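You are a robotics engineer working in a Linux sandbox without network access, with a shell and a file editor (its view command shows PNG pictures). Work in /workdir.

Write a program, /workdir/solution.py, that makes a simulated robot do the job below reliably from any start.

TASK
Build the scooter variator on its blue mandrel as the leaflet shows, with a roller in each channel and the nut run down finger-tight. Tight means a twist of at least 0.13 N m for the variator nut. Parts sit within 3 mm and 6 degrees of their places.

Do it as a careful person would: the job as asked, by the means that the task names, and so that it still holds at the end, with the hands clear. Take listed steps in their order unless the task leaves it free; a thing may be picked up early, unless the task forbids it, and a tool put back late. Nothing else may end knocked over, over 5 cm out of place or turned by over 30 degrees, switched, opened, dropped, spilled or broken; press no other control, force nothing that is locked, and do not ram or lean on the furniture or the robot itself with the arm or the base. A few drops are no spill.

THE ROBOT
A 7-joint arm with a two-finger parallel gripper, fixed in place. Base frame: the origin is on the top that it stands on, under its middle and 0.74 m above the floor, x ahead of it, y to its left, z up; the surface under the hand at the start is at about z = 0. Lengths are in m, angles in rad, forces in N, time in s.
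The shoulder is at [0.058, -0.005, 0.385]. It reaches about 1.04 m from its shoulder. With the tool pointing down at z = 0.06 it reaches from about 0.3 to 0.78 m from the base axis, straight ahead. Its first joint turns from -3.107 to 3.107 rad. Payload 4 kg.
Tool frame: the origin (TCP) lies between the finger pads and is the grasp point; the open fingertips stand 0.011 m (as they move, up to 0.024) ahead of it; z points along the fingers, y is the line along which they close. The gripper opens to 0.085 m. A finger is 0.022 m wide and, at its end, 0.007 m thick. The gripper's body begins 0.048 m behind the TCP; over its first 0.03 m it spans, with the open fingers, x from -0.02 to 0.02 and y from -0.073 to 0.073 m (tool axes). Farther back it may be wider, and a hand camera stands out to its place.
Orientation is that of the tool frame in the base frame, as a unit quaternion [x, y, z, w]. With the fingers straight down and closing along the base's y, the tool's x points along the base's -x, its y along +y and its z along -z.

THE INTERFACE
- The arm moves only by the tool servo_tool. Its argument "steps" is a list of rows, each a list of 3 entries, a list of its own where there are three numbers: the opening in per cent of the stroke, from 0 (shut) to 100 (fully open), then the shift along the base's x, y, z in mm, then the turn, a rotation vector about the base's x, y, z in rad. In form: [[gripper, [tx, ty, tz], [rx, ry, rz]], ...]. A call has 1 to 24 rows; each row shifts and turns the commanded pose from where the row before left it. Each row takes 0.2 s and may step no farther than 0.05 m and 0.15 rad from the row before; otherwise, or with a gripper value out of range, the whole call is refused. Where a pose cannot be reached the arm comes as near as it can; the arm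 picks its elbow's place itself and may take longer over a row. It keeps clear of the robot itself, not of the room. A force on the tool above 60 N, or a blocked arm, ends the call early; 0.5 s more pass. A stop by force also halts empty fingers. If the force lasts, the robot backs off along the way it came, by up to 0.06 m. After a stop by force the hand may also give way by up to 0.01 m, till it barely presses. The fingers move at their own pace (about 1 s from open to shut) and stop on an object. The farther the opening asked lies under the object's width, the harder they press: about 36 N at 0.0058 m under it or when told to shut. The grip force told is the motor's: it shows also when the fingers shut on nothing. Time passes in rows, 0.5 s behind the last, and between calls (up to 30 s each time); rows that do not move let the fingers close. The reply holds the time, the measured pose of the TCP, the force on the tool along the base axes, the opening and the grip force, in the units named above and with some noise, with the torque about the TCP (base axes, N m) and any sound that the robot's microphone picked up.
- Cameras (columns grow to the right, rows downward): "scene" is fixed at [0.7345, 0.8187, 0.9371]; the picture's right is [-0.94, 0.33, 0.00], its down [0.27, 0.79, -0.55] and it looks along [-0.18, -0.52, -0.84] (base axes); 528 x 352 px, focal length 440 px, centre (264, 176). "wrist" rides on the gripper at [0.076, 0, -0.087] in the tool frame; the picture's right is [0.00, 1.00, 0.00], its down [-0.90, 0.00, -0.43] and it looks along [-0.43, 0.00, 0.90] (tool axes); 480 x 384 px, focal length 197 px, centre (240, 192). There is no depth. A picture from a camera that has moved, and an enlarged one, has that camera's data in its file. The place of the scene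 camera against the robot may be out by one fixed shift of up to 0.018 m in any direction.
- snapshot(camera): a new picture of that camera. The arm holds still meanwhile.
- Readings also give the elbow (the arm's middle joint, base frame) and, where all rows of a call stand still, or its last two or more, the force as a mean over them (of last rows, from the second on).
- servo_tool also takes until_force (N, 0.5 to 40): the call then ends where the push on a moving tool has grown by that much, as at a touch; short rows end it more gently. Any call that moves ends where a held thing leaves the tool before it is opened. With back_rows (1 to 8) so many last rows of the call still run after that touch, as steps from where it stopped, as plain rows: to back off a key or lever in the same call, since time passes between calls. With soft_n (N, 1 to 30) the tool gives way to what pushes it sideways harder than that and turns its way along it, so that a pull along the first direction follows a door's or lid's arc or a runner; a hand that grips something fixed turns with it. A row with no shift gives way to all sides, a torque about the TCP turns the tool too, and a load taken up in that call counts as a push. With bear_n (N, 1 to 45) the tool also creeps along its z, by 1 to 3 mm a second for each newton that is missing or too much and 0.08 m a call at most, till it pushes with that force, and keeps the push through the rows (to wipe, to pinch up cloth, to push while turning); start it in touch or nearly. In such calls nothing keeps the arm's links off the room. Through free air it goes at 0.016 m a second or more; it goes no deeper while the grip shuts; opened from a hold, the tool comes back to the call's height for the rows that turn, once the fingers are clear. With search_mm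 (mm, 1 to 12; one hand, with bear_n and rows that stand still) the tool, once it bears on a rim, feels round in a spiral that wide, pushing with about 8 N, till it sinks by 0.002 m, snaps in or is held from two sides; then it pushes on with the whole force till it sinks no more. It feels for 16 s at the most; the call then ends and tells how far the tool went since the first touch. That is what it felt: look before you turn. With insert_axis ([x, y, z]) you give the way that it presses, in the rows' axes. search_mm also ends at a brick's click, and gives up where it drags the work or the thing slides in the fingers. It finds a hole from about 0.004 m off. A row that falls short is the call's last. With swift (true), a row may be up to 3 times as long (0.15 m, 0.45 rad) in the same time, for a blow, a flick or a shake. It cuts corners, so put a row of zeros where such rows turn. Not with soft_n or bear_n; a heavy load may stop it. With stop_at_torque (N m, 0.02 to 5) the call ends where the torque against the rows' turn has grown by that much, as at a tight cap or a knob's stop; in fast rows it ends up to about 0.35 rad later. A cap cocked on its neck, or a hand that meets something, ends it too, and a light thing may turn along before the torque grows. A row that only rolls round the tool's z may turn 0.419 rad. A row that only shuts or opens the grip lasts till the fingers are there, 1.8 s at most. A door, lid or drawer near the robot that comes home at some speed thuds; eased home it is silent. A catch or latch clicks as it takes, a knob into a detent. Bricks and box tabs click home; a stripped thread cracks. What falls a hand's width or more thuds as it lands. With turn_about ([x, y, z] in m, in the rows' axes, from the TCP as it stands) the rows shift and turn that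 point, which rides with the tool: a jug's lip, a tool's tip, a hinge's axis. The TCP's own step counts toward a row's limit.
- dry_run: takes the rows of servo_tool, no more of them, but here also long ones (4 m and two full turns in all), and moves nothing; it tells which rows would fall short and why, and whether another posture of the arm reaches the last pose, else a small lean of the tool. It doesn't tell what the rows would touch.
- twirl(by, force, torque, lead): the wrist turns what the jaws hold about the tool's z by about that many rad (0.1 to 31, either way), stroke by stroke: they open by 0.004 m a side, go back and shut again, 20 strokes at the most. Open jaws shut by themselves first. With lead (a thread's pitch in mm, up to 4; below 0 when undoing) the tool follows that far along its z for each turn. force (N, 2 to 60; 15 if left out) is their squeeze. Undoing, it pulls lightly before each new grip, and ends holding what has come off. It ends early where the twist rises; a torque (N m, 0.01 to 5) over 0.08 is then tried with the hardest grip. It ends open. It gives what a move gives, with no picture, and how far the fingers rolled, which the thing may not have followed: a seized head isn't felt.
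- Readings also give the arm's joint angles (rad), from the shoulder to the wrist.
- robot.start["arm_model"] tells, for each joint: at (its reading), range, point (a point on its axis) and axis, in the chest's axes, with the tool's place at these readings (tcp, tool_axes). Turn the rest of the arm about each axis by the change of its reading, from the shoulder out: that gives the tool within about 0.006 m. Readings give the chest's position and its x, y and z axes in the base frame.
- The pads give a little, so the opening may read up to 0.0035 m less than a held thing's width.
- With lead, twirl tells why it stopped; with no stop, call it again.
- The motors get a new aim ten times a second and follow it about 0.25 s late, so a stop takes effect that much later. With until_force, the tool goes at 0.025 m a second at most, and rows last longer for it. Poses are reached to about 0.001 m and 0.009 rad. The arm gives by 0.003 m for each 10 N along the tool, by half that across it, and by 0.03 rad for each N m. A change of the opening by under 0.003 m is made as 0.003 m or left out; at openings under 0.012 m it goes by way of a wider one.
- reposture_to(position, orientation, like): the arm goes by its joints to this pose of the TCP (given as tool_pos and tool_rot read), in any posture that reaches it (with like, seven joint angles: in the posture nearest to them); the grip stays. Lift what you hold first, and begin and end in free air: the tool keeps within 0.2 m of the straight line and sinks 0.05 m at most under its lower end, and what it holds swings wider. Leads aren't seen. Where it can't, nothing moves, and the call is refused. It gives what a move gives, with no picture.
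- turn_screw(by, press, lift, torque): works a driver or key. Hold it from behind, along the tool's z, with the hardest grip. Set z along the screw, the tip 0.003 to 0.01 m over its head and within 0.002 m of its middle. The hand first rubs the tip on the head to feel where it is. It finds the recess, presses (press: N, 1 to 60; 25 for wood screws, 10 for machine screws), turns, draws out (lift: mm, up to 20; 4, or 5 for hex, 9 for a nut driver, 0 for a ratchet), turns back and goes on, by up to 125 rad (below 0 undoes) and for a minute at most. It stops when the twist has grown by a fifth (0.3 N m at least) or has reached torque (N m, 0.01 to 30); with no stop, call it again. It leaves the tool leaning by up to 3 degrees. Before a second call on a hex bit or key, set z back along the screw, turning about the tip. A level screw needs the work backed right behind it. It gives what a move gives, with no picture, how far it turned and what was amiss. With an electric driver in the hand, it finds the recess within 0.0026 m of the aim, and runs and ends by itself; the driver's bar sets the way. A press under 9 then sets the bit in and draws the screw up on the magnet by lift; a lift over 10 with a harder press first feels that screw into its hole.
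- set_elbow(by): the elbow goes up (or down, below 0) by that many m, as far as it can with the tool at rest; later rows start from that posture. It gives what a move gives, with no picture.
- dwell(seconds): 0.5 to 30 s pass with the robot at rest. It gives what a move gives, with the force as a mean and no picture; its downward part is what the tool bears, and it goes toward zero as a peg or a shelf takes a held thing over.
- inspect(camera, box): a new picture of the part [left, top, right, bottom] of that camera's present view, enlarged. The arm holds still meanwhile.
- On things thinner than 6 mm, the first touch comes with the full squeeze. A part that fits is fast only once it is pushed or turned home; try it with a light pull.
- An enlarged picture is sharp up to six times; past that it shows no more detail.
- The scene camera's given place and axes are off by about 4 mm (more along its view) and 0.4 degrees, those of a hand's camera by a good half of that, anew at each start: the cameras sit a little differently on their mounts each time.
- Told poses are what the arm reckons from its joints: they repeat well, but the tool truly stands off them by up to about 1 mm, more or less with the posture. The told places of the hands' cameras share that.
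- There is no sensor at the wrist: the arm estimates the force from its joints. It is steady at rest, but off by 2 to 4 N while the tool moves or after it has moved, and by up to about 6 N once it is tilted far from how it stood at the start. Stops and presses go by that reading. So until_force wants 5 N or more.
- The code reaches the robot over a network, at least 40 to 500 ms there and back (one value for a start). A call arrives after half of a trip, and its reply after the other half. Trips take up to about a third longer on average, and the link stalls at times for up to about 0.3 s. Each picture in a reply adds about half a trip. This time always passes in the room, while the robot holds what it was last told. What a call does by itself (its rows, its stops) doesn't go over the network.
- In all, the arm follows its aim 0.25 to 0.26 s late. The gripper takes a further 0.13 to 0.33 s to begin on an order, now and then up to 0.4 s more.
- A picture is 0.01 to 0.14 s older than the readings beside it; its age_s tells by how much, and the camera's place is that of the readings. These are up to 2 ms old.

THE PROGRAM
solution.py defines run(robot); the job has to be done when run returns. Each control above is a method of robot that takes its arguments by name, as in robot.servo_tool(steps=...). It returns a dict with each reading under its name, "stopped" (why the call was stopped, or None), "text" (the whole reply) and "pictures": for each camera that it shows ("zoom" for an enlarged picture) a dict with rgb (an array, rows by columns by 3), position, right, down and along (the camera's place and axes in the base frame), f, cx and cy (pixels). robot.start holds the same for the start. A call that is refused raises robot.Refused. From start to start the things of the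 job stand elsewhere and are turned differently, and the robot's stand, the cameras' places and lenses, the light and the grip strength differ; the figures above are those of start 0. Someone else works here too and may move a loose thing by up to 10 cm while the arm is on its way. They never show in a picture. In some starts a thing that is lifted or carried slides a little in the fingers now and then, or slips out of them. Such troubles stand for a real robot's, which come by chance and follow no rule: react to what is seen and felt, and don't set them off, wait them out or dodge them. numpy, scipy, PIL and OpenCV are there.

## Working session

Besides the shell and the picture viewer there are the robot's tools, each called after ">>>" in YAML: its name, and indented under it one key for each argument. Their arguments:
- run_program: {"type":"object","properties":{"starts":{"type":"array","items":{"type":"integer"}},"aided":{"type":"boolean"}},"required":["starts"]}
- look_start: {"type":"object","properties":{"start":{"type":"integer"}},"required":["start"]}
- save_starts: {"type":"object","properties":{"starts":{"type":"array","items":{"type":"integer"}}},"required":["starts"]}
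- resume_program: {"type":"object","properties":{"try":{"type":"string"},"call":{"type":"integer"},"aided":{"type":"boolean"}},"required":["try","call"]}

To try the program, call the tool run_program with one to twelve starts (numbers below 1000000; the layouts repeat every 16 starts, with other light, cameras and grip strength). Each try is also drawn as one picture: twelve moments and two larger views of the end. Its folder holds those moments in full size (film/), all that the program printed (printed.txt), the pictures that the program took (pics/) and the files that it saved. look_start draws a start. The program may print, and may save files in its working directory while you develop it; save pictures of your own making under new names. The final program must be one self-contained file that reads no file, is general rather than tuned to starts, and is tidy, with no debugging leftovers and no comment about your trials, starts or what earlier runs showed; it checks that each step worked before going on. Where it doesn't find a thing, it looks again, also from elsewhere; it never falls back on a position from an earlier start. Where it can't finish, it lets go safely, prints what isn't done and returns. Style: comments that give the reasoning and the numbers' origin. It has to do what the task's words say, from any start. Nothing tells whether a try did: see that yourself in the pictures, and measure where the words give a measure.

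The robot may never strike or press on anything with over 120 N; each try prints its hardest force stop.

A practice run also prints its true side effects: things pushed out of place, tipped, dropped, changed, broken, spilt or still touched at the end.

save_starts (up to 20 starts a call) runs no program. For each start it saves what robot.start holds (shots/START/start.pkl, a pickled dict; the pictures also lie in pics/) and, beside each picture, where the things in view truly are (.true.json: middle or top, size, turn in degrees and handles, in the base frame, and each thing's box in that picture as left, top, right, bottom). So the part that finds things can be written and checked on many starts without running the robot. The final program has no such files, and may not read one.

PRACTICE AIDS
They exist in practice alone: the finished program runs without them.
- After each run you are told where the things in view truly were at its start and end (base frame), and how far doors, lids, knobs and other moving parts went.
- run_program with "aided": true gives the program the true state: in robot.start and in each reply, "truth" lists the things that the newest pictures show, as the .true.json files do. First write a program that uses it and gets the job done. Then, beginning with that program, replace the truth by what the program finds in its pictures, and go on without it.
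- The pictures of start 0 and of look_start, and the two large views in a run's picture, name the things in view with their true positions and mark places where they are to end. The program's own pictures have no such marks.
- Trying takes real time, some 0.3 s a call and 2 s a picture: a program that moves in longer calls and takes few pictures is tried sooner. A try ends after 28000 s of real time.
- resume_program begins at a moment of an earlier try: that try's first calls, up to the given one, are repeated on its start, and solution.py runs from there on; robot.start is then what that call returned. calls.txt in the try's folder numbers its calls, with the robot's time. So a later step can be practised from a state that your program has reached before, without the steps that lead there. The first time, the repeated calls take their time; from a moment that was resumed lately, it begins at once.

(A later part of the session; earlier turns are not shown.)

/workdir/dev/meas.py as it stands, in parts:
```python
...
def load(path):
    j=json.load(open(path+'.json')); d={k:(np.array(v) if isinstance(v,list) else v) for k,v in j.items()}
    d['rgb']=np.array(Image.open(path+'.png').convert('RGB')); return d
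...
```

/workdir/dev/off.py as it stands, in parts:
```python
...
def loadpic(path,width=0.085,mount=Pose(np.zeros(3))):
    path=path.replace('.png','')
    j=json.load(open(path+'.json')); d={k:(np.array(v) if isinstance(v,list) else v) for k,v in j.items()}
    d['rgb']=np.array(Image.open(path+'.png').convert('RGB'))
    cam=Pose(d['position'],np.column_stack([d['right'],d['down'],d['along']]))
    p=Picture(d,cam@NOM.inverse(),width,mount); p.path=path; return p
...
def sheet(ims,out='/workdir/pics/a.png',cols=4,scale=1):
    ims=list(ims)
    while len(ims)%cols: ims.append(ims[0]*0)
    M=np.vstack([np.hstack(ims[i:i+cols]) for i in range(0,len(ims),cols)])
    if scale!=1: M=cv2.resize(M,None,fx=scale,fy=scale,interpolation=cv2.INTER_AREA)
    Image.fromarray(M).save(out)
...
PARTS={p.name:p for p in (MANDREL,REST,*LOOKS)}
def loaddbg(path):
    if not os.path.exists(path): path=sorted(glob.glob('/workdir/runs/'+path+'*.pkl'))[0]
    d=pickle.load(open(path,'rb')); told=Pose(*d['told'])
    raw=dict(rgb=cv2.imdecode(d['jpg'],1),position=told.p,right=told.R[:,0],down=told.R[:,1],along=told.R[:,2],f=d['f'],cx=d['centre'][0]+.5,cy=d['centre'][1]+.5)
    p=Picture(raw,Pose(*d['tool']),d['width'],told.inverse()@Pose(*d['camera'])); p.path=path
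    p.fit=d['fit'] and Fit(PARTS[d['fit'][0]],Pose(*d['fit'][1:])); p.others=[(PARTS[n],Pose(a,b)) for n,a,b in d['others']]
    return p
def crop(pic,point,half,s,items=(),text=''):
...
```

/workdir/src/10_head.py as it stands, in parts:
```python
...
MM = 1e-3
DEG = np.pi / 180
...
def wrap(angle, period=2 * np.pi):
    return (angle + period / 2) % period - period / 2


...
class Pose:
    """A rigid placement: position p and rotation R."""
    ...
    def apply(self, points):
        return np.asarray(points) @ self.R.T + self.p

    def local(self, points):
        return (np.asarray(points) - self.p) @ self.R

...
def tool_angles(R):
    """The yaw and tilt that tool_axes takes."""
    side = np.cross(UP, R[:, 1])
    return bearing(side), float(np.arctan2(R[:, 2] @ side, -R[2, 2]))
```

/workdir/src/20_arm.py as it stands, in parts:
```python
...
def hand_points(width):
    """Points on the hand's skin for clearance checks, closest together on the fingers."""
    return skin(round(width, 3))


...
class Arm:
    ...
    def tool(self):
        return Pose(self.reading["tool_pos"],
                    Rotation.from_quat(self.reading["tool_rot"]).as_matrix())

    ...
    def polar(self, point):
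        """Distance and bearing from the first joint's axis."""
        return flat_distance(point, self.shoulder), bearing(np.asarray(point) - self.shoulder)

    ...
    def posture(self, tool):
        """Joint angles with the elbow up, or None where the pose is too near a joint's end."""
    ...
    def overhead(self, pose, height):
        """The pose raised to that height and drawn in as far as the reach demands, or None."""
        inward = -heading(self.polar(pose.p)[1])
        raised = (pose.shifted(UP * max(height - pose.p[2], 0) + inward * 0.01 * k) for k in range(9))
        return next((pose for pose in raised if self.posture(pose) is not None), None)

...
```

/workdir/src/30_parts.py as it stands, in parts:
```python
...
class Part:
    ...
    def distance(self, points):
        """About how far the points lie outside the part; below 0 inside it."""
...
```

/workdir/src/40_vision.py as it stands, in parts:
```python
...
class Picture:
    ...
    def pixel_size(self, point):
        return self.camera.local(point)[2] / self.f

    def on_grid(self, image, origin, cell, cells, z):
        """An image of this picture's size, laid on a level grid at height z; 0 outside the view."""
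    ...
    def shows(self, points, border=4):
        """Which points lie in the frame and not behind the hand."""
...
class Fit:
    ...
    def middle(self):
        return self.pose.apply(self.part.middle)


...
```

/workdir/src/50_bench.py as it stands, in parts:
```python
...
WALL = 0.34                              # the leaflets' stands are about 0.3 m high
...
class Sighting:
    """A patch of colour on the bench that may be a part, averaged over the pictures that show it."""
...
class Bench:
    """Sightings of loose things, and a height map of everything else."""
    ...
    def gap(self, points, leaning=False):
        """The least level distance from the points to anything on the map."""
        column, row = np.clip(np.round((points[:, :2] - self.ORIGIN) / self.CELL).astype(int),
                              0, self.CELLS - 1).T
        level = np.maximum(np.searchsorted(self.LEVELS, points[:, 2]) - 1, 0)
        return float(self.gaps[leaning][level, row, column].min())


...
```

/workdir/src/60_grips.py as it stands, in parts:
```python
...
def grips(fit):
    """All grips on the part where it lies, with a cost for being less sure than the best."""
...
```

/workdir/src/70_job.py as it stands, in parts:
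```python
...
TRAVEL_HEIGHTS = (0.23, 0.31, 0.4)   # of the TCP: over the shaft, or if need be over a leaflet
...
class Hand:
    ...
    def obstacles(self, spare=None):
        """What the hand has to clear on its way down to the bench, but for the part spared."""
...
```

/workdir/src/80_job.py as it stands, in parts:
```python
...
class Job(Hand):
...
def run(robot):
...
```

View /workdir/pics/a.png

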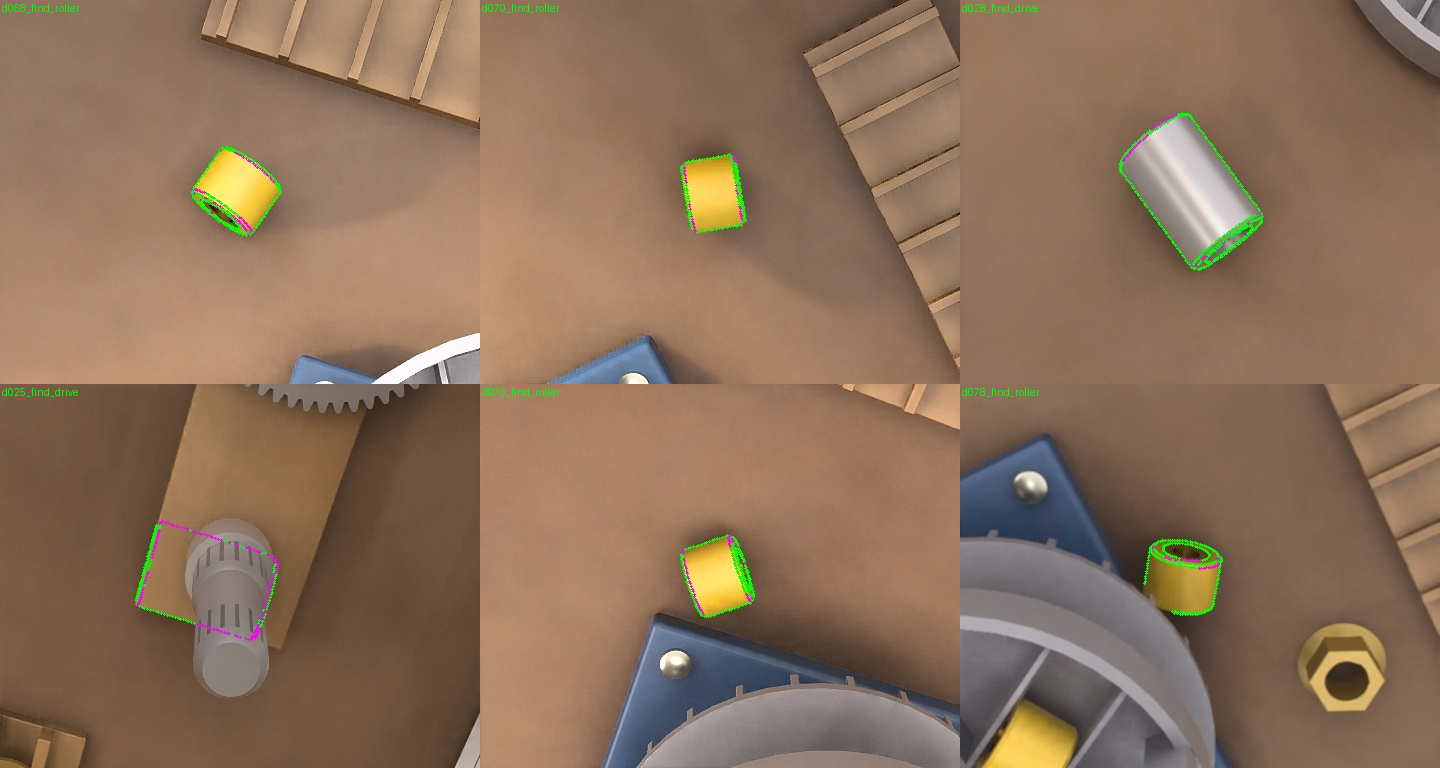

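View /workdir/pics/b.png

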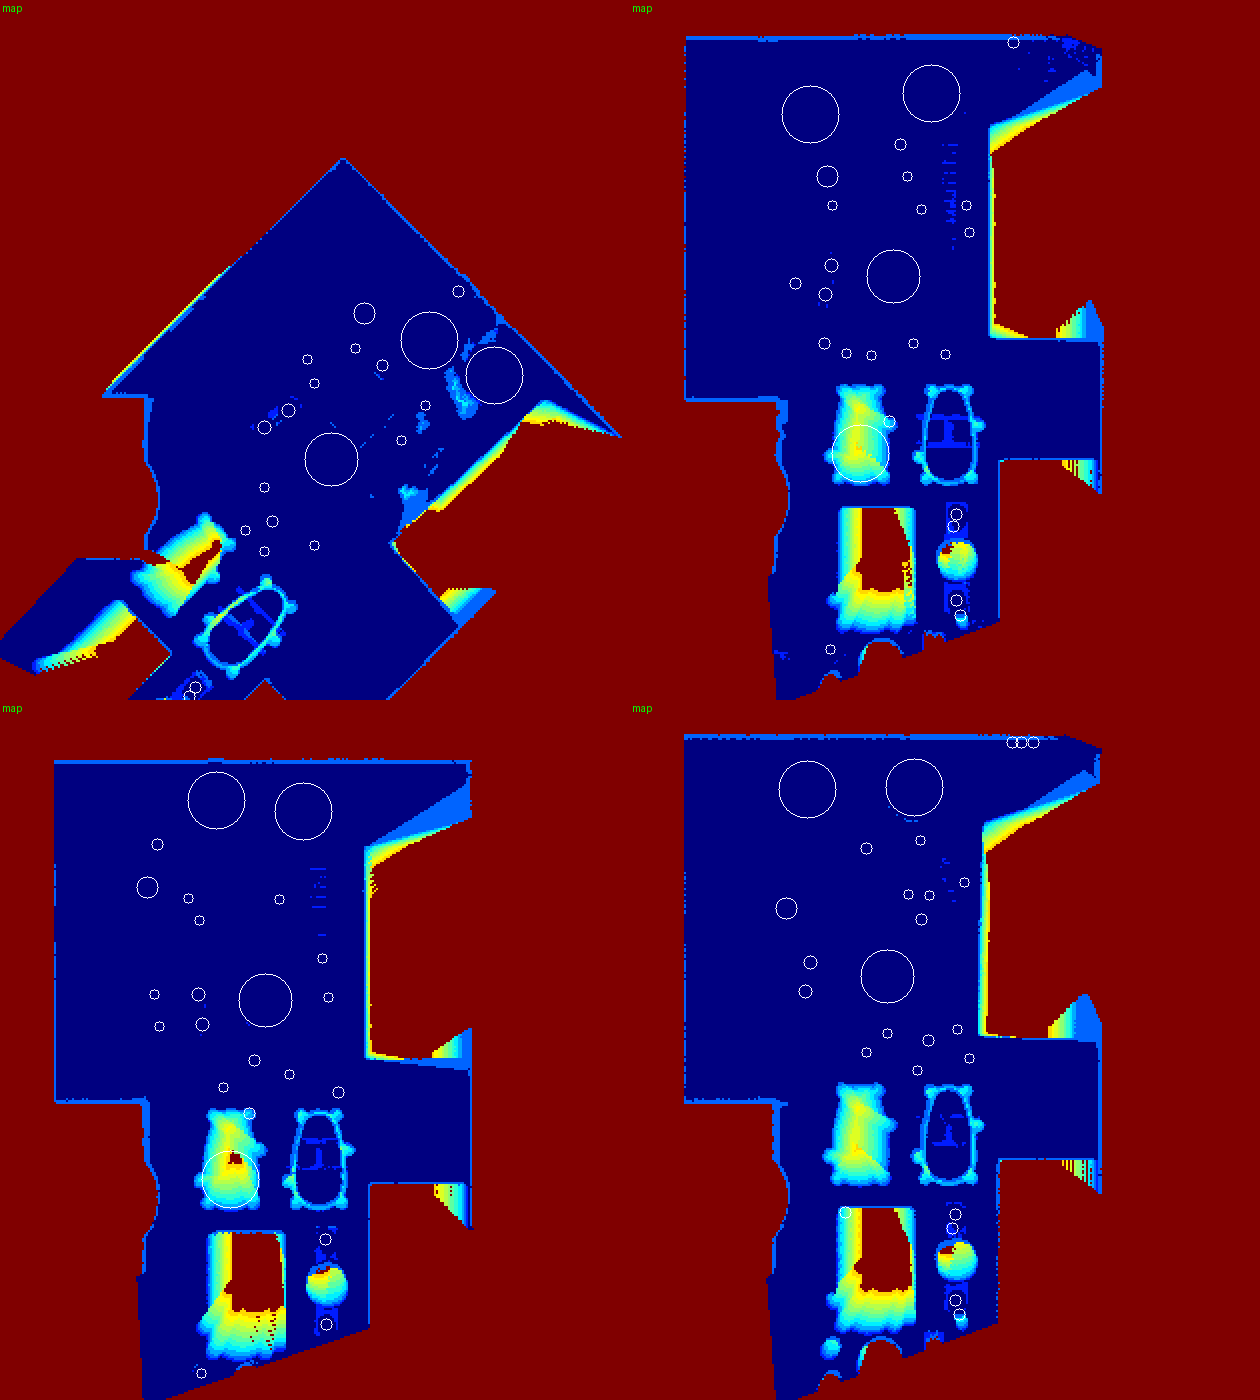

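```bash
cd /workdir && cat > dev/plan.py <<'E'
"replays the grip planner offline"
from off import *
import zlib,collections
def log(*a): print(*a)
def dbg(*a): pass
import builtins; builtins.log=log; builtins.dbg=dbg
class Fake:
    class Refused(Exception): pass
    def __init__(s,n): s.start=pickle.load(open(f'/workdir/shots/{n%16}/start.pkl','rb'))
    def dry_run(s,**k): return {}
def restore(run,index=None):
    files=sorted(glob.glob(f'/workdir/runs/{run}/state_*.bin')); f=files[-1] if index is None else f'/workdir/runs/{run}/state_{index:02d}.bin'
    st=pickle.loads(zlib.decompress(open(f,'rb').read()))
    J=Job(Fake(int(run.split('start')[1])))
    J.mandrel=Pose(*st['mandrel']); J.built=[(PARTS[n],Pose(*w)) for n,w in st['built']]
    B=J.bench; B.chroma=st['chroma']; B.gaps=[g.astype(np.float32) for g in st['gaps']]
    B.heights=Bench.LEVELS[np.minimum((B.gaps[0]<=0).sum(0),len(Bench.LEVELS)-1)]
    for d in st['sightings']:
        s=Sighting(0,0,0); s.__dict__.update(d); B.sightings.append(s)
    return J
def why(J,fit,verbose=False):
    things=J.obstacles(spare=fit); C=collections.Counter(); ok=[]
    for g in grips(fit):
        pts=g.tool.apply(hand_points(g.width+0.006)); yaw,tilt=tool_angles(g.tool.R)
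        r=None
        if pts[:,2].min()<0: r='floor'
        elif J.arm.posture(g.tool) is None: r='posture'
        else:
            for part,pose in things:
                if part.distance(pose.local(pts)).min()<0.0005: r='%s(%.0f,%.0f)'%(part.name,pose.p[0]/MM,pose.p[1]/MM); break
            if not r and J.bench.gap(pts,leaning=True)<=0.002: r='map'
            if not r and not J.arm.overhead(g.tool,TRAVEL_HEIGHTS[0]): r='overhead'
        C[(round(wrap(yaw-J.arm.polar(g.tool.p)[1])/DEG),r or 'OK')]+=1
        if not r: ok.append((round(wrap(yaw-J.arm.polar(g.tool.p)[1])/DEG),round(tilt/DEG)))
    for k,v in sorted(C.items()): print('   ',k,v)
    print('   ok',ok)
if __name__=='__main__':
    for a in sys.argv[1:]:
        run,d,*i=a.split('/'); J=restore(run,int(i[0]) if i else None); p=loaddbg(run+'/'+d); print(a,p.fit.part.name,p.fit.middle,J.arm.polar(p.fit.middle)); why(J,p.fit)
E
cd dev && grep -E "find_drive|STATE [34] |grip cost" ../runs/019_start15/log.txt | sed -n 4,16p | cut -c1-140; python plan.py 019_start10/d068 019_start4/d028
```

```text
STATE 3 call 172
  d025_find_drive 0.982 at [455.6 -25.4 17.6] 0.632 [('washer', 0.57)]
  d026_find_drive 0.316 at [168.4 -80.2 12.1] -0.0753 [('washer', 0.39)]
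  d027_find_drive 0.531 at [151.7 -399.1 12.0] 0.155 [('washer', 0.41)]
  d028_find_drive 0.38 at [171.4 -82.6 12.0] 0.00497 [('washer', 0.35)]
  d029_find_drive 0.686 at [164.1 -415.2 12.0] 0.304 [('washer', 0.42)]
  d030_find_drive 0.904 at [455.3 -24.6 17.5] 0.549 [('washer', 0.53)]
  grip cost 0.497 yaw/tilt -46.1 0 open 0.036 turn None r 0.396
STATE 4 call 223
  grip cost 0.0905 yaw/tilt -59.9 5 open 0.0482 turn None r 0.721
  grip cost 4.3 yaw/tilt 128 -10 open 0.032 turn 0 r 0.561
  grip cost 0.0811 yaw/tilt -90.3 0 open 0.027 turn None r 0.5
  grip cost 0.0112 yaw/tilt 34.8 45 open 0.032 turn -1.57 r 0.449
019_start10/d068 roller [0.6494 0.1868 0.0101] (0.6185600493455962, 0.30709352447862837)
    (-170, 'floor') 5
    (-170, 'mandrel(527,180)') 4
    (-170, 'map') 2
    (-170, 'obstacle(527,179)') 6
    (-170, 'posture') 25
    (-81, 'obstacle(527,180)') 10
    (-80, 'map') 10
    (-80, 'obstacle(527,179)') 11
    (-80, 'obstacle(527,180)') 5
    (-79, 'map') 6
    (10, 'floor') 3
    (10, 'mandrel(527,180)') 9
    (10, 'map') 10
    (10, 'obstacle(527,179)') 6
    (10, 'posture') 10
    (11, 'floor') 2
    (11, 'mandrel(527,180)') 2
    (99, 'obstacle(527,180)') 2
    (100, 'map') 10
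    (100, 'obstacle(527,179)') 11
    (100, 'obstacle(527,180)') 5
    (101, 'map') 10
    (102, 'posture') 4
   ok []
019_start4/d028 drive boss [0.2881 0.7586 0.0122] (0.792082441325761, 1.2785628087832257)
    (-145, 'posture') 3
    (-144, 'mandrel(295,600)') 3
    (-144, 'posture') 1
    (36, 'mandrel(295,600)') 1
    (36, 'posture') 3
    (37, 'mandrel(295,600)') 3
   ok []
```

```bash
cd /workdir && awk '/== slide guide/,/xxxx/' runs/019_start3/log.txt | cut -c1-175 | grep -vE "go t.*miss \[[-0-9. ]+\] 0\.[0-9]+ j" | head -70
```

```text
== slide guide 0 t 1052
  d079_find_slide 0.88 at [540.3 -157.7 7.5] 0.327 []
  grip cost 0.288 yaw/tilt 169 0 open 0.03 turn None r 0.505
  d080_hover_slide 0.847 at [540.5 -158.8 7.3] [0.19 -1.0 -0.28]
  lower  miss [0.29 0.08 -0.54] [0.0, 1.1, -0.5]
  closed 18.1 for 18 39
  go t 1148 miss [-21.7 -284.9 -0.90] 45.5 j [-0.13 0.77 -0.16 1.3 0.12 1.1 2.1] z 0.23 the held thing left the tool; the commanded pose is now the measured one
SETBACK it slipped out at [622.2 -22.9 229.1]
== slide guide 1 t 1152
  d081_find_slide 0.798 at [359.2 112.8 7.4] 0.26 []
  grip cost 0.0652 yaw/tilt -66.7 0 open 0.03 turn None r 0.32
  d082_hover_slide 0.874 at [359.3 112.1 7.7] [0.16 -0.71 0.28]
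  lower  miss [-0.01 -0.39 -0.75] [-0.1, -1.5, -1.8]
  closed 18.1 for 18 38.9
  d083_hand_slide 0.82 at [644.2 262.8 128.6] [0.63 0.55 -0.24] [0.07 0.09 -0.36] 
  d084_turn_ramp 0.9 at [632.4 215.8 105.9] 0.0854 [-0.31 -0.45 97.6]
  d085_turn_sliding 0.813 at [632.2 216.1 87.8] -0.0151 [-0.57 -0.20 67.0]
  lower  miss [-0.11 -0.73 -0.57] [0.5, -1.5, -1.4]
  lower  miss [1.2 -0.60 0.81] [-0.1, -2.3, 4.3]
  reached -1.19 over seat; left -1.19
  drift 0.296
  d086_turn_ramp 0.888 at [632.6 215.2 105.7] 0.406 [-0.13 -1.1 97.4]
  d087_turn_sliding 0.866 at [632.4 216.0 87.7] 0.501 [-0.39 -0.26 66.9]
  d088_check_slide 0.918 at [644.4 262.4 102.8] [True, True, True]
  off [0.31 0.70 1.3] 75.1
STATE 13 call 542
== slide guide 0 t 1251
  d089_find_slide 0.862 at [581.2 -13.3 8.8] 0.264 []
  grip cost 1.37 yaw/tilt 63.4 -30 open 0.026 turn 1.57 r 0.528
  d090_hover_slide 0.903 at [580.9 -13.6 8.8] [-0.32 -0.26 -0.03]
  lower  miss [0.08 -0.03 0.10] [0.0, -1.3, -1.4]
  closed 14.1 for 14 39.2
  aside [0.56 -0.05 0.02] 60
  lower stopped in row 10: the force on the tool changed by as much  miss [0.47 -0.03 2.5] [-2.3, 1.1, 0.0]
  d091_find_slide 0.941 at [559.5 -28.5 7.8] 0.467 []
  grip cost 0.0347 yaw/tilt 0.173 0 open 0.03 turn None r 0.5
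  d092_hover_slide 0.871 at [559.3 -28.9 7.6] [-0.22 -0.39 -0.24]
  lower  miss [0.79 -0.02 0.32] [0.0, -0.7, -1.5]
  closed 18.1 for 18 38.9
SETBACK it slipped out at [559.1 -29.1 221.7]
== slide guide 1 t 1408
  go t 1409 miss [-0.20 -0.30 0.0] 0 j [-0.04 0.62 0.02 1.6 -0.02 0.93 0.01] z 0.23 
  d093_find_slide 0.675 at [544.5 -35.1 9.0] 0.205 []
SETBACK there is no room for the fingers at [450.2 -23.1 209.3]
== slide guide 2 t 1446
  d094_find_slide 0.861 at [599.2 262.2 7.9] 0.407 []
SETBACK there is no room for the fingers at [562.8 341.7 215.6]
== slide guide 3 t 1486
  d095_find_slide 0.635 at [544.5 -30.8 7.8] 0.237 []
  grip cost 0.0348 yaw/tilt 3.52 0 open 0.03 turn None r 0.485
  d096_hover_slide 0.608 at [540.2 -31.4 7.3] [-4.2 -0.57 -0.42]
  lower  miss [-0.35 -0.21 -0.32] [-1.5, 0.4, -2.1]
  closed 18.1 for 18 39.2
  d097_hand_slide 0.582 at [667.9 181.5 132.1] [0.37 0.33 -0.14] [-0.64 1.6 -0.52] 
  d098_turn_ramp 0.796 at [632.5 216.0 106.7] -0.101 [-0.26 -0.29 98.4]
  d099_turn_sliding 0.716 at [632.2 216.4 88.2] 0.0225 [-0.58 0.05 67.3]
  lower stopped in row 5: the force on the tool changed by as much a miss [1.4 -0.09 15.2] [-1.9, -0.1, 1.9]
  reached 13.2 over seat; left 13.2
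  d100_hand_slide 0.599 at [668.5 182.0 126.5] [1.4 0.11 3.6] [-0.20 -0.86 0.20] SLID
  d101_turn_ramp 0.737 at [632.6 216.3 107.1] -0.094 [-0.17 -0.01 98.8]
  d102_turn_sliding 0.743 at [632.2 216.5 88.4] 1.48 [-0.55 0.15 67.6]
  lower stopped in row 5: the force on the tool changed by as much a miss [0.16 0.36 11.2] [-1.9, 0.1, 0.8]
  reached 9.24 over seat; left 9.22
  d103_hand_slide 0.626 at [666.4 184.4 131.9] [0.67 -0.04 -4.0] [0.11 6.9 -0.13] SLID
  d104_turn_ramp 0.682 at [632.8 216.1 105.7] 2.19 [0.06 -0.19 97.3]
  d105_turn_sliding 0.765 at [632.1 216.6 88.2] 1.35 [-0.65 0.34 67.4]
  lower stopped in row 5: the force on the tool changed by as much a miss [0.52 -0.53 16.2] [0.1, -1.7, -0.3]
  reached 14.2 over seat; left 14.2
  d106_hand_slide 0.606 at [666.3 184.6 128.9] [-0.57 0.00 0.12] [-0.05 -2.0 0.12] 
  d107_turn_ramp 0.93 at [632.3 216.4 106.7] 1.21 [-0.40 0.12 98.4]
```

```bash
cd /workdir && cat > dev/t1.py <<'E'
from off import *
ims=[]
for d in ('d089','d090','d093','d095','d096','d097','d094'):
    p=loaddbg('019_start3/'+d); half=0.02/p.pixel_size(p.fit.middle)
    ims.append(cv2.resize(crop(p,p.fit.middle,half,200/half,(),d),(400,400)))
sheet(ims)
E
cd dev && python t1.py; awk '/== slide guide/,/xxxx/' ../runs/019_start3/log.txt | cut -c1-175 | grep -vE "go t.*miss \[[-0-9. ]+\] 0\.[0-9]+ j" | tail -n +71 | grep -vE "turn_|hand_" | head -50
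```

```text
  lower the arm fell short of its aim miss [-0.63 2.2 13.6] [-7.1, -2.3, 20.0]
  reached 11.6 over seat; left 11.6
SETBACK the arm fell short of its aim at [666.7 186.5 138.2]
  aside [0.43 0.33 0.03] 0
  lower  miss [0.80 0.08 1.1] [0.5, -1.6, 3.1]
== slide guide 4 t 1618
  d109_find_slide 0.67 at [435.1 331.0 7.9] 0.247 []
  grip cost 0.0309 yaw/tilt -0.0719 0 open 0.03 turn None r 0.5
  d110_hover_slide 0.636 at [434.5 330.0 7.4] [-0.58 -0.94 -0.54]
  lower  miss [-0.43 -0.03 -0.20] [-0.1, -1.5, 0.8]
  closed 18.1 for 18 39
  lower stopped in row 5: the force on the tool changed by as much a miss [1.1 0.23 15.9] [-1.3, -2.0, 1.6]
  reached 13.9 over seat; left 13.9
  lower stopped in row 5: the force on the tool changed by as much a miss [0.57 0.11 12.1] [-1.6, 1.7, -0.2]
  reached 10.1 over seat; left 10.1
  lower the arm fell short of its aim miss [1.1 0.69 11.1] [-3.4, -1.6, 13.7]
  reached 9.09 over seat; left 9.12
SETBACK the arm fell short of its aim at [665.6 189.8 144.3]
  aside [0.43 0.33 0.04] 0
  go t 1720 miss [-0.40 -0.20 0.10] 0 j [0.38 0.87 0.06 1.1 0.05 1.1 -1.00] z 0.23 
  lower  miss [0.31 0.32 -0.08] [0.1, 0.8, -1.1]
== slide guide 5 t 1738
  d120_find_slide 0.683 at [434.5 331.1 7.8] 0.24 []
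  grip cost 0.0267 yaw/tilt -0.3 0 open 0.03 turn None r 0.5
  d121_hover_slide 0.65 at [434.1 330.1 7.4] [-0.40 -0.99 -0.40]
  lower  miss [-0.05 -0.10 -0.03] [-1.0, -0.6, -2.5]
  closed 18.1 for 18 38.8
  lower stopped in row 5: the force on the tool changed by as much a miss [1.4 0.12 16.0] [-1.3, 0.8, 1.2]
  reached 14 over seat; left 14
  lower stopped in row 5: the force on the tool changed by as much a miss [0.32 0.05 14.8] [-0.6, -1.3, 1.8]
  reached 12.8 over seat; left 12.8
  lower stopped in row 5: the force on the tool changed by as much a miss [-0.24 0.01 18.8] [0.6, -0.9, 3.1]
  reached 16.8 over seat; left 16.8
  lower stopped in row 5: the force on the tool changed by as much a miss [1.6 0.95 16.8] [-1.7, 1.5, -0.3]
  reached 14.9 over seat; left 14.8
  lower stopped in row 5: the force on the tool changed by as much a miss [1.9 0.35 16.4] [-2.6, -1.5, 1.6]
  reached 14.4 over seat; left 14.4
  lower the arm fell short of its aim miss [1.2 0.59 15.3] [-5.8, -1.3, 21.3]
  reached 13.3 over seat; left 13.3
SETBACK the arm fell short of its aim at [674.8 192.1 139.2]
  aside [0.43 0.33 0.03] 0
  lower  miss [0.59 0.10 2.2] [-1.7, -0.8, 2.6]
== slide guide 6 t 1895
  d140_find_slide 0.658 at [434.6 330.5 7.9] 0.233 []
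  grip cost 0.0205 yaw/tilt -0.304 0 open 0.03 turn None r 0.499
  d141_hover_slide 0.659 at [433.8 329.6 7.5] [-0.79 -0.81 -0.44]
  lower  miss [0.02 -0.74 0.04] [-0.6, 0.7, 0.0]
  closed 18.1 for 18 39.1
  lower stopped in row 5: the force on the tool changed by as much a miss [1.5 0.54 18.1] [-1.1, -0.2, 1.3]
  reached 16.1 over seat; left 16.1
```

View /workdir/pics/a.png

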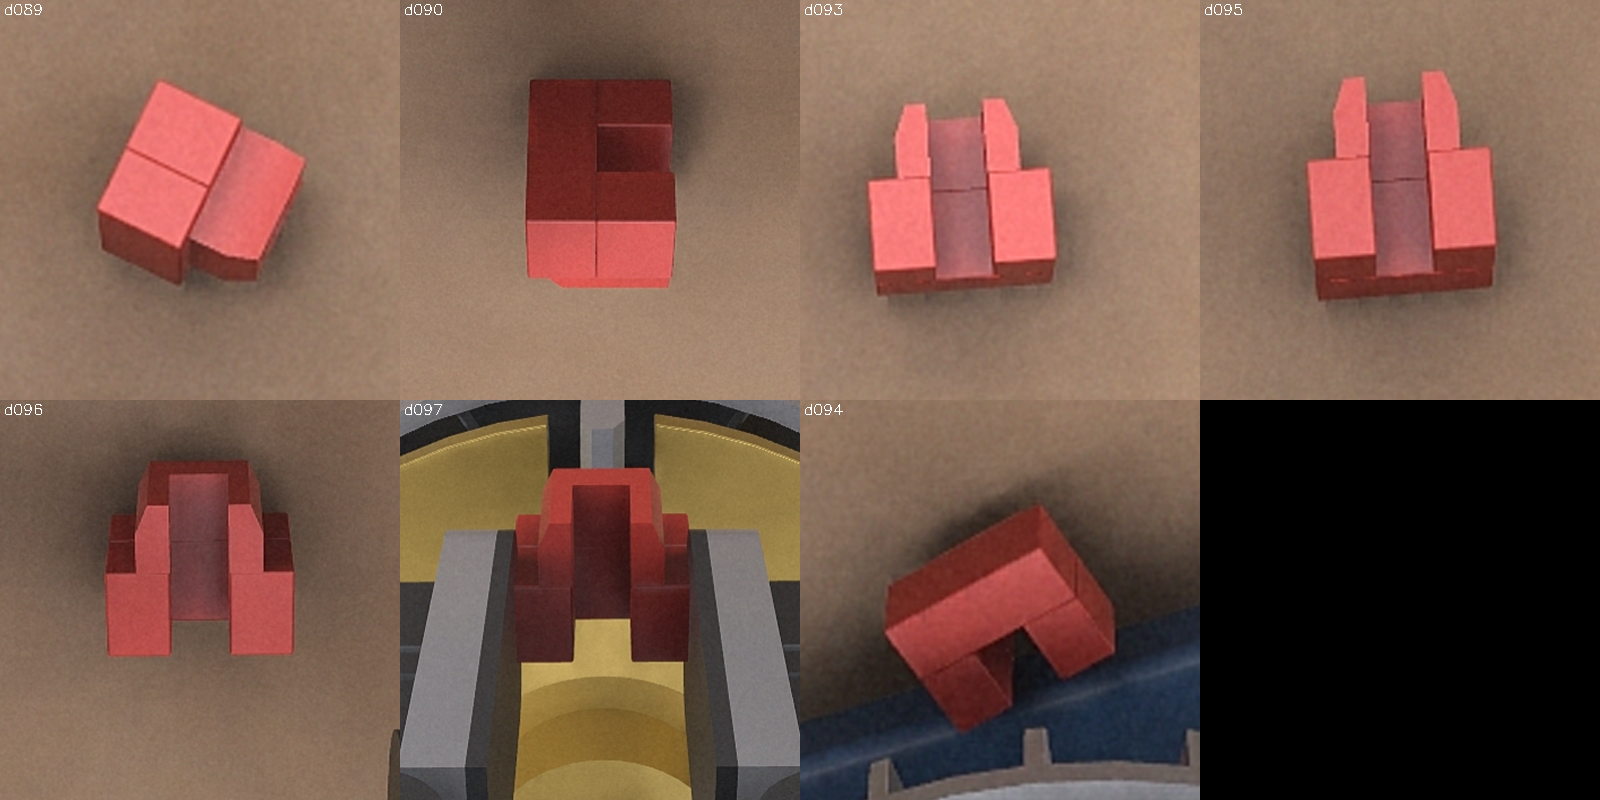

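```bash
cd /workdir && cat > dev/stat.py <<'E'
import sys,glob,re,collections
for pat in sys.argv[1:]:
  for run in sorted(glob.glob('/workdir/runs/'+pat+'*')):
    L=open(run+'/log.txt').read().split('\n'); part=None; first=False; closed=None; out=[]; grip=''
    for i,l in enumerate(L):
        if l.startswith('=='): part=l[3:].split(' t ')[0]
        if 'grip cost' in l: grip=' '.join(l.split()[3:6])
        if l.startswith('  closed'): closed=i; first=True
        if '_hand_' in l and first:
            first=False
            m=re.findall(r'\[([^\]]*)\]',l)
            if len(m)>=3:
                d=[float(x) for x in m[1].split()]; r=[float(x) for x in m[2].split()]
                if max(map(abs,d))>1.5 or max(map(abs,r))>3: out.append(f'   slid {part}: {d} {r} {grip}')
        if 'slipped' in l:
            gos=[x for x in L[closed:i] if 'go t' in x]
            out.append(f'   OUT {part}: {grip} '+' | '.join(re.sub(r' j \[.*?\]','',g)[7:70] for g in gos)+' -> '+l[22:])
    print(run[14:]); print('\n'.join(out)) if out else None
E
python dev/stat.py 018 019; cat runs/019_*/log.txt | python -c "
import sys,re,collections
S=collections.defaultdict(list); last=None
for l in sys.stdin:
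    if '_find_' in l: w=l.split(); last=(w[0].split('_')[2],float(w[1]),float(re.findall(r'\] ([-0-9.e]+) ',l)[0]))
    if '_hover_' in l and last: w=l.split(); S[last[0]].append((last[1],last[2],float(w[1]) if w[1][0]=='0' else -1))
for k,v in S.items(): print(k,len(v),'find',sorted(x[0] for x in v)[:7],'worth',sorted(x[1] for x in v)[:3],'hover',sorted(x[2] for x in v)[:7])
"
```

```text
018_start0
   slid starter dog 0: [2.3, -0.14, -0.05] [-0.4, 1.5, 3.2] yaw/tilt 5.13 0
018_start1
   slid roller 0: [0.45, 0.36, -0.02] [0.55, -3.7, -0.16] yaw/tilt 51.6 -20
   slid slide guide 0: [0.02, 0.01, 2.6] [0.22, -0.0, -0.12] yaw/tilt -130 -10
018_start11
018_start15
   slid sliding face 0: [-0.14, 0.37, 5.6] [0.06, -0.68, 0.17] yaw/tilt -59.8 0
   slid roller 0: [0.13, 1.3, 2.5] [-5.0, -0.09, -2.9] yaw/tilt -12.2 0
   OUT roller 0: yaw/tilt -61 -10 547 miss [0.10 -0.30 0.30] 0 z 0.0759  | 549 miss [-0.10 0.40 0.40] 0 z 0.23  | 551 miss [-119.3 -65.1 2.8] 21.8 z 0.23 the held thing left the ->  at [401.7 74.5 232.8]
018_start2
   OUT drive boss 0: yaw/tilt -6.72 0 320 miss [-0.30 0.0 1.7] 0.162 z 0.0854 stopped in row 4: the h ->  at [280.1 659.3 87.1]
   OUT sliding face 0: yaw/tilt -6.07 25 415 miss [0.20 -0.60 -1.5] 0.113 z 0.0929 stopped in row 4: the ->  at [422.4 763.9 91.4]
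   OUT sliding face 1: yaw/tilt -6.11 25 457 miss [0.30 0.80 1.9] 0.113 z 0.0929 stopped in row 4: the h ->  at [424.5 768.8 94.8]
   OUT sliding face 2: yaw/tilt -6.03 25 497 miss [-0.20 -0.50 -1.4] 0.143 z 0.0942  | 499 miss [-0.12 0.24 0.60] 0.262 z 0.23  | 503 miss [3.1 6.5 4.1] 0.471 z 0.23 the held thing left the too ->  at [297.1 550.8 234.1]
018_start4
018_start6
   slid roller 0: [3.1, -0.9, -3.3] [-0.59, -0.04, -0.02] yaw/tilt 74.4 0
   slid slide guide 0: [-1.5, -0.6, 2.1] [-0.51, -1.9, -0.65] yaw/tilt 21.8 -15
   slid nut 0: [0.33, -0.59, -0.13] [-0.13, -0.35, 7.4] yaw/tilt 22.7 0
018_start7
   slid roller 0: [1.8, 0.05, -3.4] [0.39, -0.05, 0.36] yaw/tilt 70.1 0
   slid roller 0: [-0.03, 2.9, 0.05] [-0.52, -0.01, -0.74] yaw/tilt -48.1 -15
   slid slide guide 0: [1.2, -0.46, -2.8] [0.69, -0.53, 0.56] yaw/tilt -57.6 35
019_start0
   slid roller 0: [1.6, 0.01, 0.29] [-0.06, 0.24, -0.2] yaw/tilt 27.9 0
019_start10
019_start12
   slid roller 0: [1.6, 0.02, -0.49] [-0.17, -0.12, -0.31] yaw/tilt 6.12 15
019_start13
019_start15
   OUT nut 0: yaw/tilt 7.69 -20 1694 miss [-0.23 -0.11 0.34] 0.253 z 0.0749  | 1696 miss [-0.23 -0.61 -0.10] 0.253 z 0.23  | 1700 miss [-0.20 0.35 -0.60] 0.351 z 0.23  | 1702 miss [0.50 0.25 9.4] 0.351 z 0.0751 stopped in row 6: the  ->  at [428.8 340.3 84.5]
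   slid nut 1: [-0.82, 0.28, 0.19] [0.41, -0.45, -4.3] yaw/tilt -5.63 0
019_start2
   OUT sliding face 0: yaw/tilt -6.04 25 388 miss [-0.38 -0.83 -2.4] 0.242 z 0.0929  | 390 miss [0.10 1.0 5.5] 0.395 z 0.23  | 391 miss [124.6 211.2 0.20] 16.7 z 0.23 the held thing left the ->  at [419.3 758.3 230.2]
   OUT sliding face 1: yaw/tilt -5.98 25 431 miss [0.23 0.22 2.3] 0.278 z 0.0928 stopped in row 4: the h ->  at [419.9 760.5 95.1]
   slid ramp plate 0: [0.6, -0.76, 3.7] [-0.48, 0.1, -0.59] yaw/tilt -29.4 0
   slid slide guide 0: [-0.25, -0.82, 3.4] [-0.45, 0.62, -0.65] yaw/tilt 110 -5
   slid spacer collar 0: [0.7, -0.78, 0.16] [-0.05, -0.12, -5.5] yaw/tilt 3.8 0
   slid nut 0: [0.15, -0.76, -0.12] [0.1, 0.09, 7.0] yaw/tilt -6 0
019_start3
   slid starter dog 0: [0.54, 0.53, -0.34] [0.36, -0.2, 3.4] yaw/tilt -11.9 0
   slid copper shim 0: [0.37, 0.45, -1.9] [0.16, 0.03, -0.74] yaw/tilt 23.7 0
   OUT slide guide 0: yaw/tilt 169 0 1142 miss [-0.21 0.28 0.36] 0.24 z 0.0768  | 1145 miss [0.49 -0.22 0.50] 0.176 z 0.23  | 1148 miss [-21.7 -284.9 -0.90] 45.5 z 0.23 the held thing left  ->  at [622.2 -22.9 229.1]
   OUT slide guide 0: yaw/tilt 0.173 0 1402 miss [-0.11 -0.32 0.12] 0.295 z 0.0772  | 1404 miss [-0.21 -0.22 -8.3] 0.356 z 0.23 stopped in row 6: the ->  at [559.1 -29.1 221.7]
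   slid slide guide 5: [0.68, 0.33, -0.31] [-0.32, 5.3, 0.59] yaw/tilt -0.3 0
   slid slide guide 6: [0.92, 0.34, -3.2] [-0.13, 3.8, 0.97] yaw/tilt -0.304 0
019_start4
   OUT drive boss 0: yaw/tilt 5.3 10 274 miss [0.39 -0.21 0.19] 0.207 z 0.0824  | 276 miss [-0.11 0.29 0.20] 0.211 z 0.23  | 277 miss [37.8 91.1 2.3] 4.44 z 0.23 the held thing left the to ->  at [332.6 690.5 232.3]
019_start5
019_start7
019_start8
   slid spacer collar 0: [-0.55, 0.35, -0.04] [0.0, 0.12, -3.3] yaw/tilt -11.9 0
019_start9
starter 12 find [0.834, 0.885, 0.885, 0.885, 0.89, 0.891, 0.895] worth [0.531, 0.591, 0.596] hover [0.0394, 0.831, 0.832, 0.845, 0.846, 0.877, 0.882]
finned 13 find [0.978, 0.988, 0.99, 0.991, 0.992, 0.992, 0.992] worth [0.883, 0.902, 0.902] hover [0.0239, 0.944, 0.954, 0.954, 0.955, 0.955, 0.962]
copper 11 find [0.871, 0.877, 0.887, 0.942, 0.956, 0.971, 0.985] worth [0.623, 0.628, 0.643] hover [0.9, 0.907, 0.919, 0.92, 0.92, 0.93, 0.931]
drive 11 find [0.816, 0.851, 0.856, 0.882, 0.892, 0.903, 0.904] worth [0.456, 0.493, 0.498] hover [0.898, 0.898, 0.9, 0.902, 0.908, 0.913, 0.918]
sliding 12 find [0.95, 0.959, 0.962, 0.963, 0.969, 0.969, 0.97] worth [0.873, 0.885, 0.89] hover [0.942, 0.945, 0.947, 0.948, 0.955, 0.958, 0.961]
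roller 68 find [0.657, 0.674, 0.706, 0.743, 0.747, 0.764, 0.764] worth [0.294, 0.309, 0.313] hover [0.472, 0.561, 0.726, 0.748, 0.785, 0.791, 0.799]
ramp 8 find [0.966, 0.985, 0.987, 0.994, 0.995, 0.996, 0.997] worth [0.872, 0.894, 0.906] hover [0.918, 0.921, 0.931, 0.941, 0.941, 0.948, 0.952]
slide 27 find [0.635, 0.658, 0.67, 0.683, 0.789, 0.798, 0.81] worth [0.233, 0.237, 0.24] hover [0.608, 0.636, 0.65, 0.659, 0.842, 0.846, 0.847]
spacer 7 find [0.667, 0.679, 0.698, 0.705, 0.721, 0.742, 0.749] worth [0.305, 0.318, 0.337] hover [0.00624, 0.889, 0.91, 0.914, 0.944, 0.948, 0.951]
washer 6 find [0.94, 0.975, 0.981, 0.985, 0.985, 0.986] worth [0.692, 0.75, 0.752] hover [0.912, 0.954, 0.969, 0.974, 0.977, 0.98]
nut 7 find [0.885, 0.932, 0.936, 0.944, 0.956, 0.961, 0.967] worth [0.624, 0.626, 0.629] hover [0.932, 0.955, 0.957, 0.962, 0.966, 0.967, 0.97]
```

```bash
cd /workdir && cat > dev/t1.py <<'E'
from plan import *
J=restore('019_start10'); p=loaddbg('019_start10/d068'); fit=p.fit; B=J.bench
for g in grips(fit):
    yaw,tilt=tool_angles(g.tool.R)
    if round(tilt/DEG) in (-10,0,10) and g.cost==0:
        pts=g.tool.apply(hand_points(g.width+0.006))
        c,r=np.clip(np.round((pts[:,:2]-B.ORIGIN)/B.CELL).astype(int),0,479).T; lv=np.maximum(np.searchsorted(B.LEVELS,pts[:,2])-1,0)
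        gaps=B.gaps[1][lv,r,c]; bad=pts[gaps<=0.002]
        print(round(yaw/DEG),round(tilt/DEG),len(bad),bad.mean(0)/MM if len(bad) else '',(B.gaps[0][lv,r,c]<=0.002).sum())
im=cv2.applyColorMap((np.sqrt(B.heights/WALL)*255).astype(np.uint8),cv2.COLORMAP_JET)
u,v=np.round((fit.middle[:2]-B.ORIGIN)/B.CELL).astype(int); im[v,u]=255
im=cv2.resize(im[v-50:v+50,u-50:u+50][::-1],None,fx=6,fy=6,interpolation=cv2.INTER_NEAREST)[...,::-1]
f=sorted(glob.glob('/workdir/runs/019_start10/pics/*zoom.png'))
best=[]
for x in f[:22]:
    q=loadpic(x)
    if q.shows(fit.middle,40).all(): best.append(q)
ims=[im]+[q.on_grid(q.rgb,fit.middle[:2]-0.2,0.4/600,600,0.0)[::-1].astype(np.uint8) for q in best[:2]]
sheet(ims,cols=3)
E
cd dev && python t1.py
```

```text
-62 -10 25 [636.9538 170.6823  10.9814] 25
-62 0 33 [637.2836 169.2011  10.1632] 33
-62 10 34 [638.423  168.9285  11.1461] 34
118 -10 34 [638.423  168.9285  11.1461] 34
118 0 33 [637.2836 169.2011  10.1632] 33
118 10 25 [636.9538 170.6823  10.9814] 25
-152 -10 13 [646.1962 169.4719  10.4065] 13
-152 0 10 [646.294  169.1365  10.4615] 10
-152 10 9 [646.391  169.6085  12.8395] 9
28 -10 9 [646.391  169.6085  12.8395] 9
28 0 10 [646.294  169.1365  10.4615] 10
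28 10 13 [646.1962 169.4719  10.4065] 13
```

View /workdir/pics/a.png

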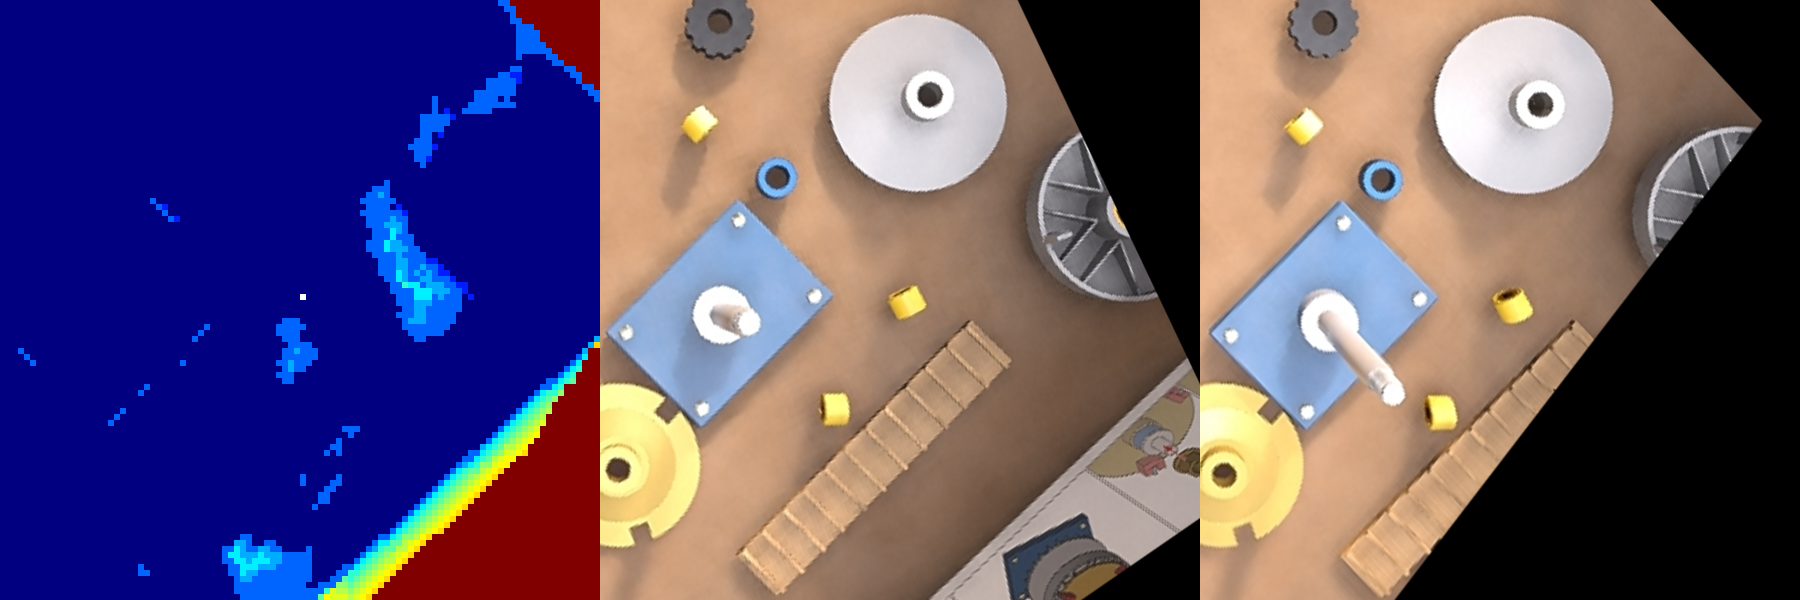

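```bash
cd /workdir && for s in 7 12 8 2 13; do echo "--- $s"; grep -v "  go t" runs/019_start$s/log.txt | grep -B6 -E "SETBACK (it isn|it can|the fingers|it won)" | grep -vE "STATE|_check_|  off|turn_" | cut -c1-160; done; grep -h -o '{"name": "roller holder[^}]*}' shots/9/pics/*.true.json shots/12/pics/*.true.json| head -2
```

```text
--- 7
== roller 0 t 324
  d033_find_roller 0.674 at [382.9 412.2 10.2] 0.313 []
  grip cost 0.45 yaw/tilt 70.6 0 open 0.027 turn None r 0.523
  d034_hover_roller 0.472 at [383.6 406.7 10.8] [0.75 -5.5 0.59]
SETBACK it isn't where it was at [383.0 412.7 78.4]
--
  d035_find_roller 0.657 at [382.9 412.2 10.2] 0.294 []
  grip cost 2.14 yaw/tilt -110 5 open 0.027 turn None r 0.524
  d036_hover_roller 0.561 at [379.2 412.8 10.3] [-3.7 0.61 0.04]
  lower  miss [0.22 0.24 1.9] [-0.8, -1.2, 6.4]
  closed 15.2 for 15 38.2
  d037_hand_roller 0.508 at [246.8 534.4 122.9] FAILED
SETBACK it can't be made out in the fingers at [245.4 530.1 137.6]
--- 12
== roller 0 t 408
  d038_find_roller 0.765 at [444.9 480.3 10.5] 0.392 [('nut', 0.41)]
  grip cost 0.165 yaw/tilt 126 0 open 0.027 turn None r 0.616
  d039_hover_roller 0.726 at [447.1 480.1 9.6] [2.2 -0.23 -0.89]
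  lower  miss [0.07 -0.57 0.06] [0.5, -0.1, -1.2]
  closed 22.8 for 15 28.9
SETBACK the fingers didn't close on it at [447.0 479.6 29.5]
--- 8
== finned drive face 0 t 139
  d016_find_finned 0.994 at [2.8 670.6 15.5] 0.907 [('sliding face', 0.3)]
  grip cost 0.22 yaw/tilt -4.8 0 open 0.0422 turn None r 0.673
  d017_hover_finned 0.954 at [2.6 670.2 15.5] [-0.18 -0.44 -0.02]
  lower  miss [0.27 -0.40 -0.09] [-0.3, 2.6, 0.6]
  closed 0 for 30.2 20.5
SETBACK the fingers didn't close on it at [2.9 669.7 44.4]
--- 2
  lower stopped in row 12: the force on the tool changed by as much  miss [-1.5 0.08 12.6] [-0.5, -0.9, 3.0]
  reached 10.6 over seat; left 10.6
  d087_hand_ramp 0.796 at [297.8 548.8 167.9] [0.36 -0.01 -0.46] [0.02 -0.03 -0.33] 
  lower stopped in row 12: the force on the tool changed by as much  miss [-0.07 -0.24 12.7] [-0.9, -0.4, 1.6]
  reached 10.8 over seat; left 10.7
SETBACK it won't go into its place at [297.6 548.7 192.9]
--- 13
== roller 0 t 644
  d059_find_roller 0.773 at [398.6 606.9 10.3] 0.418 []
  grip cost 0.972 yaw/tilt 81 10 open 0.027 turn None r 0.694
  d060_hover_roller 0.924 at [398.2 607.2 11.1] [-0.38 0.23 0.85]
  lower  miss [0.26 0.42 2.4] [-0.3, -2.3, 5.1]
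SETBACK the fingers met something at [401.2 605.4 32.8]
```

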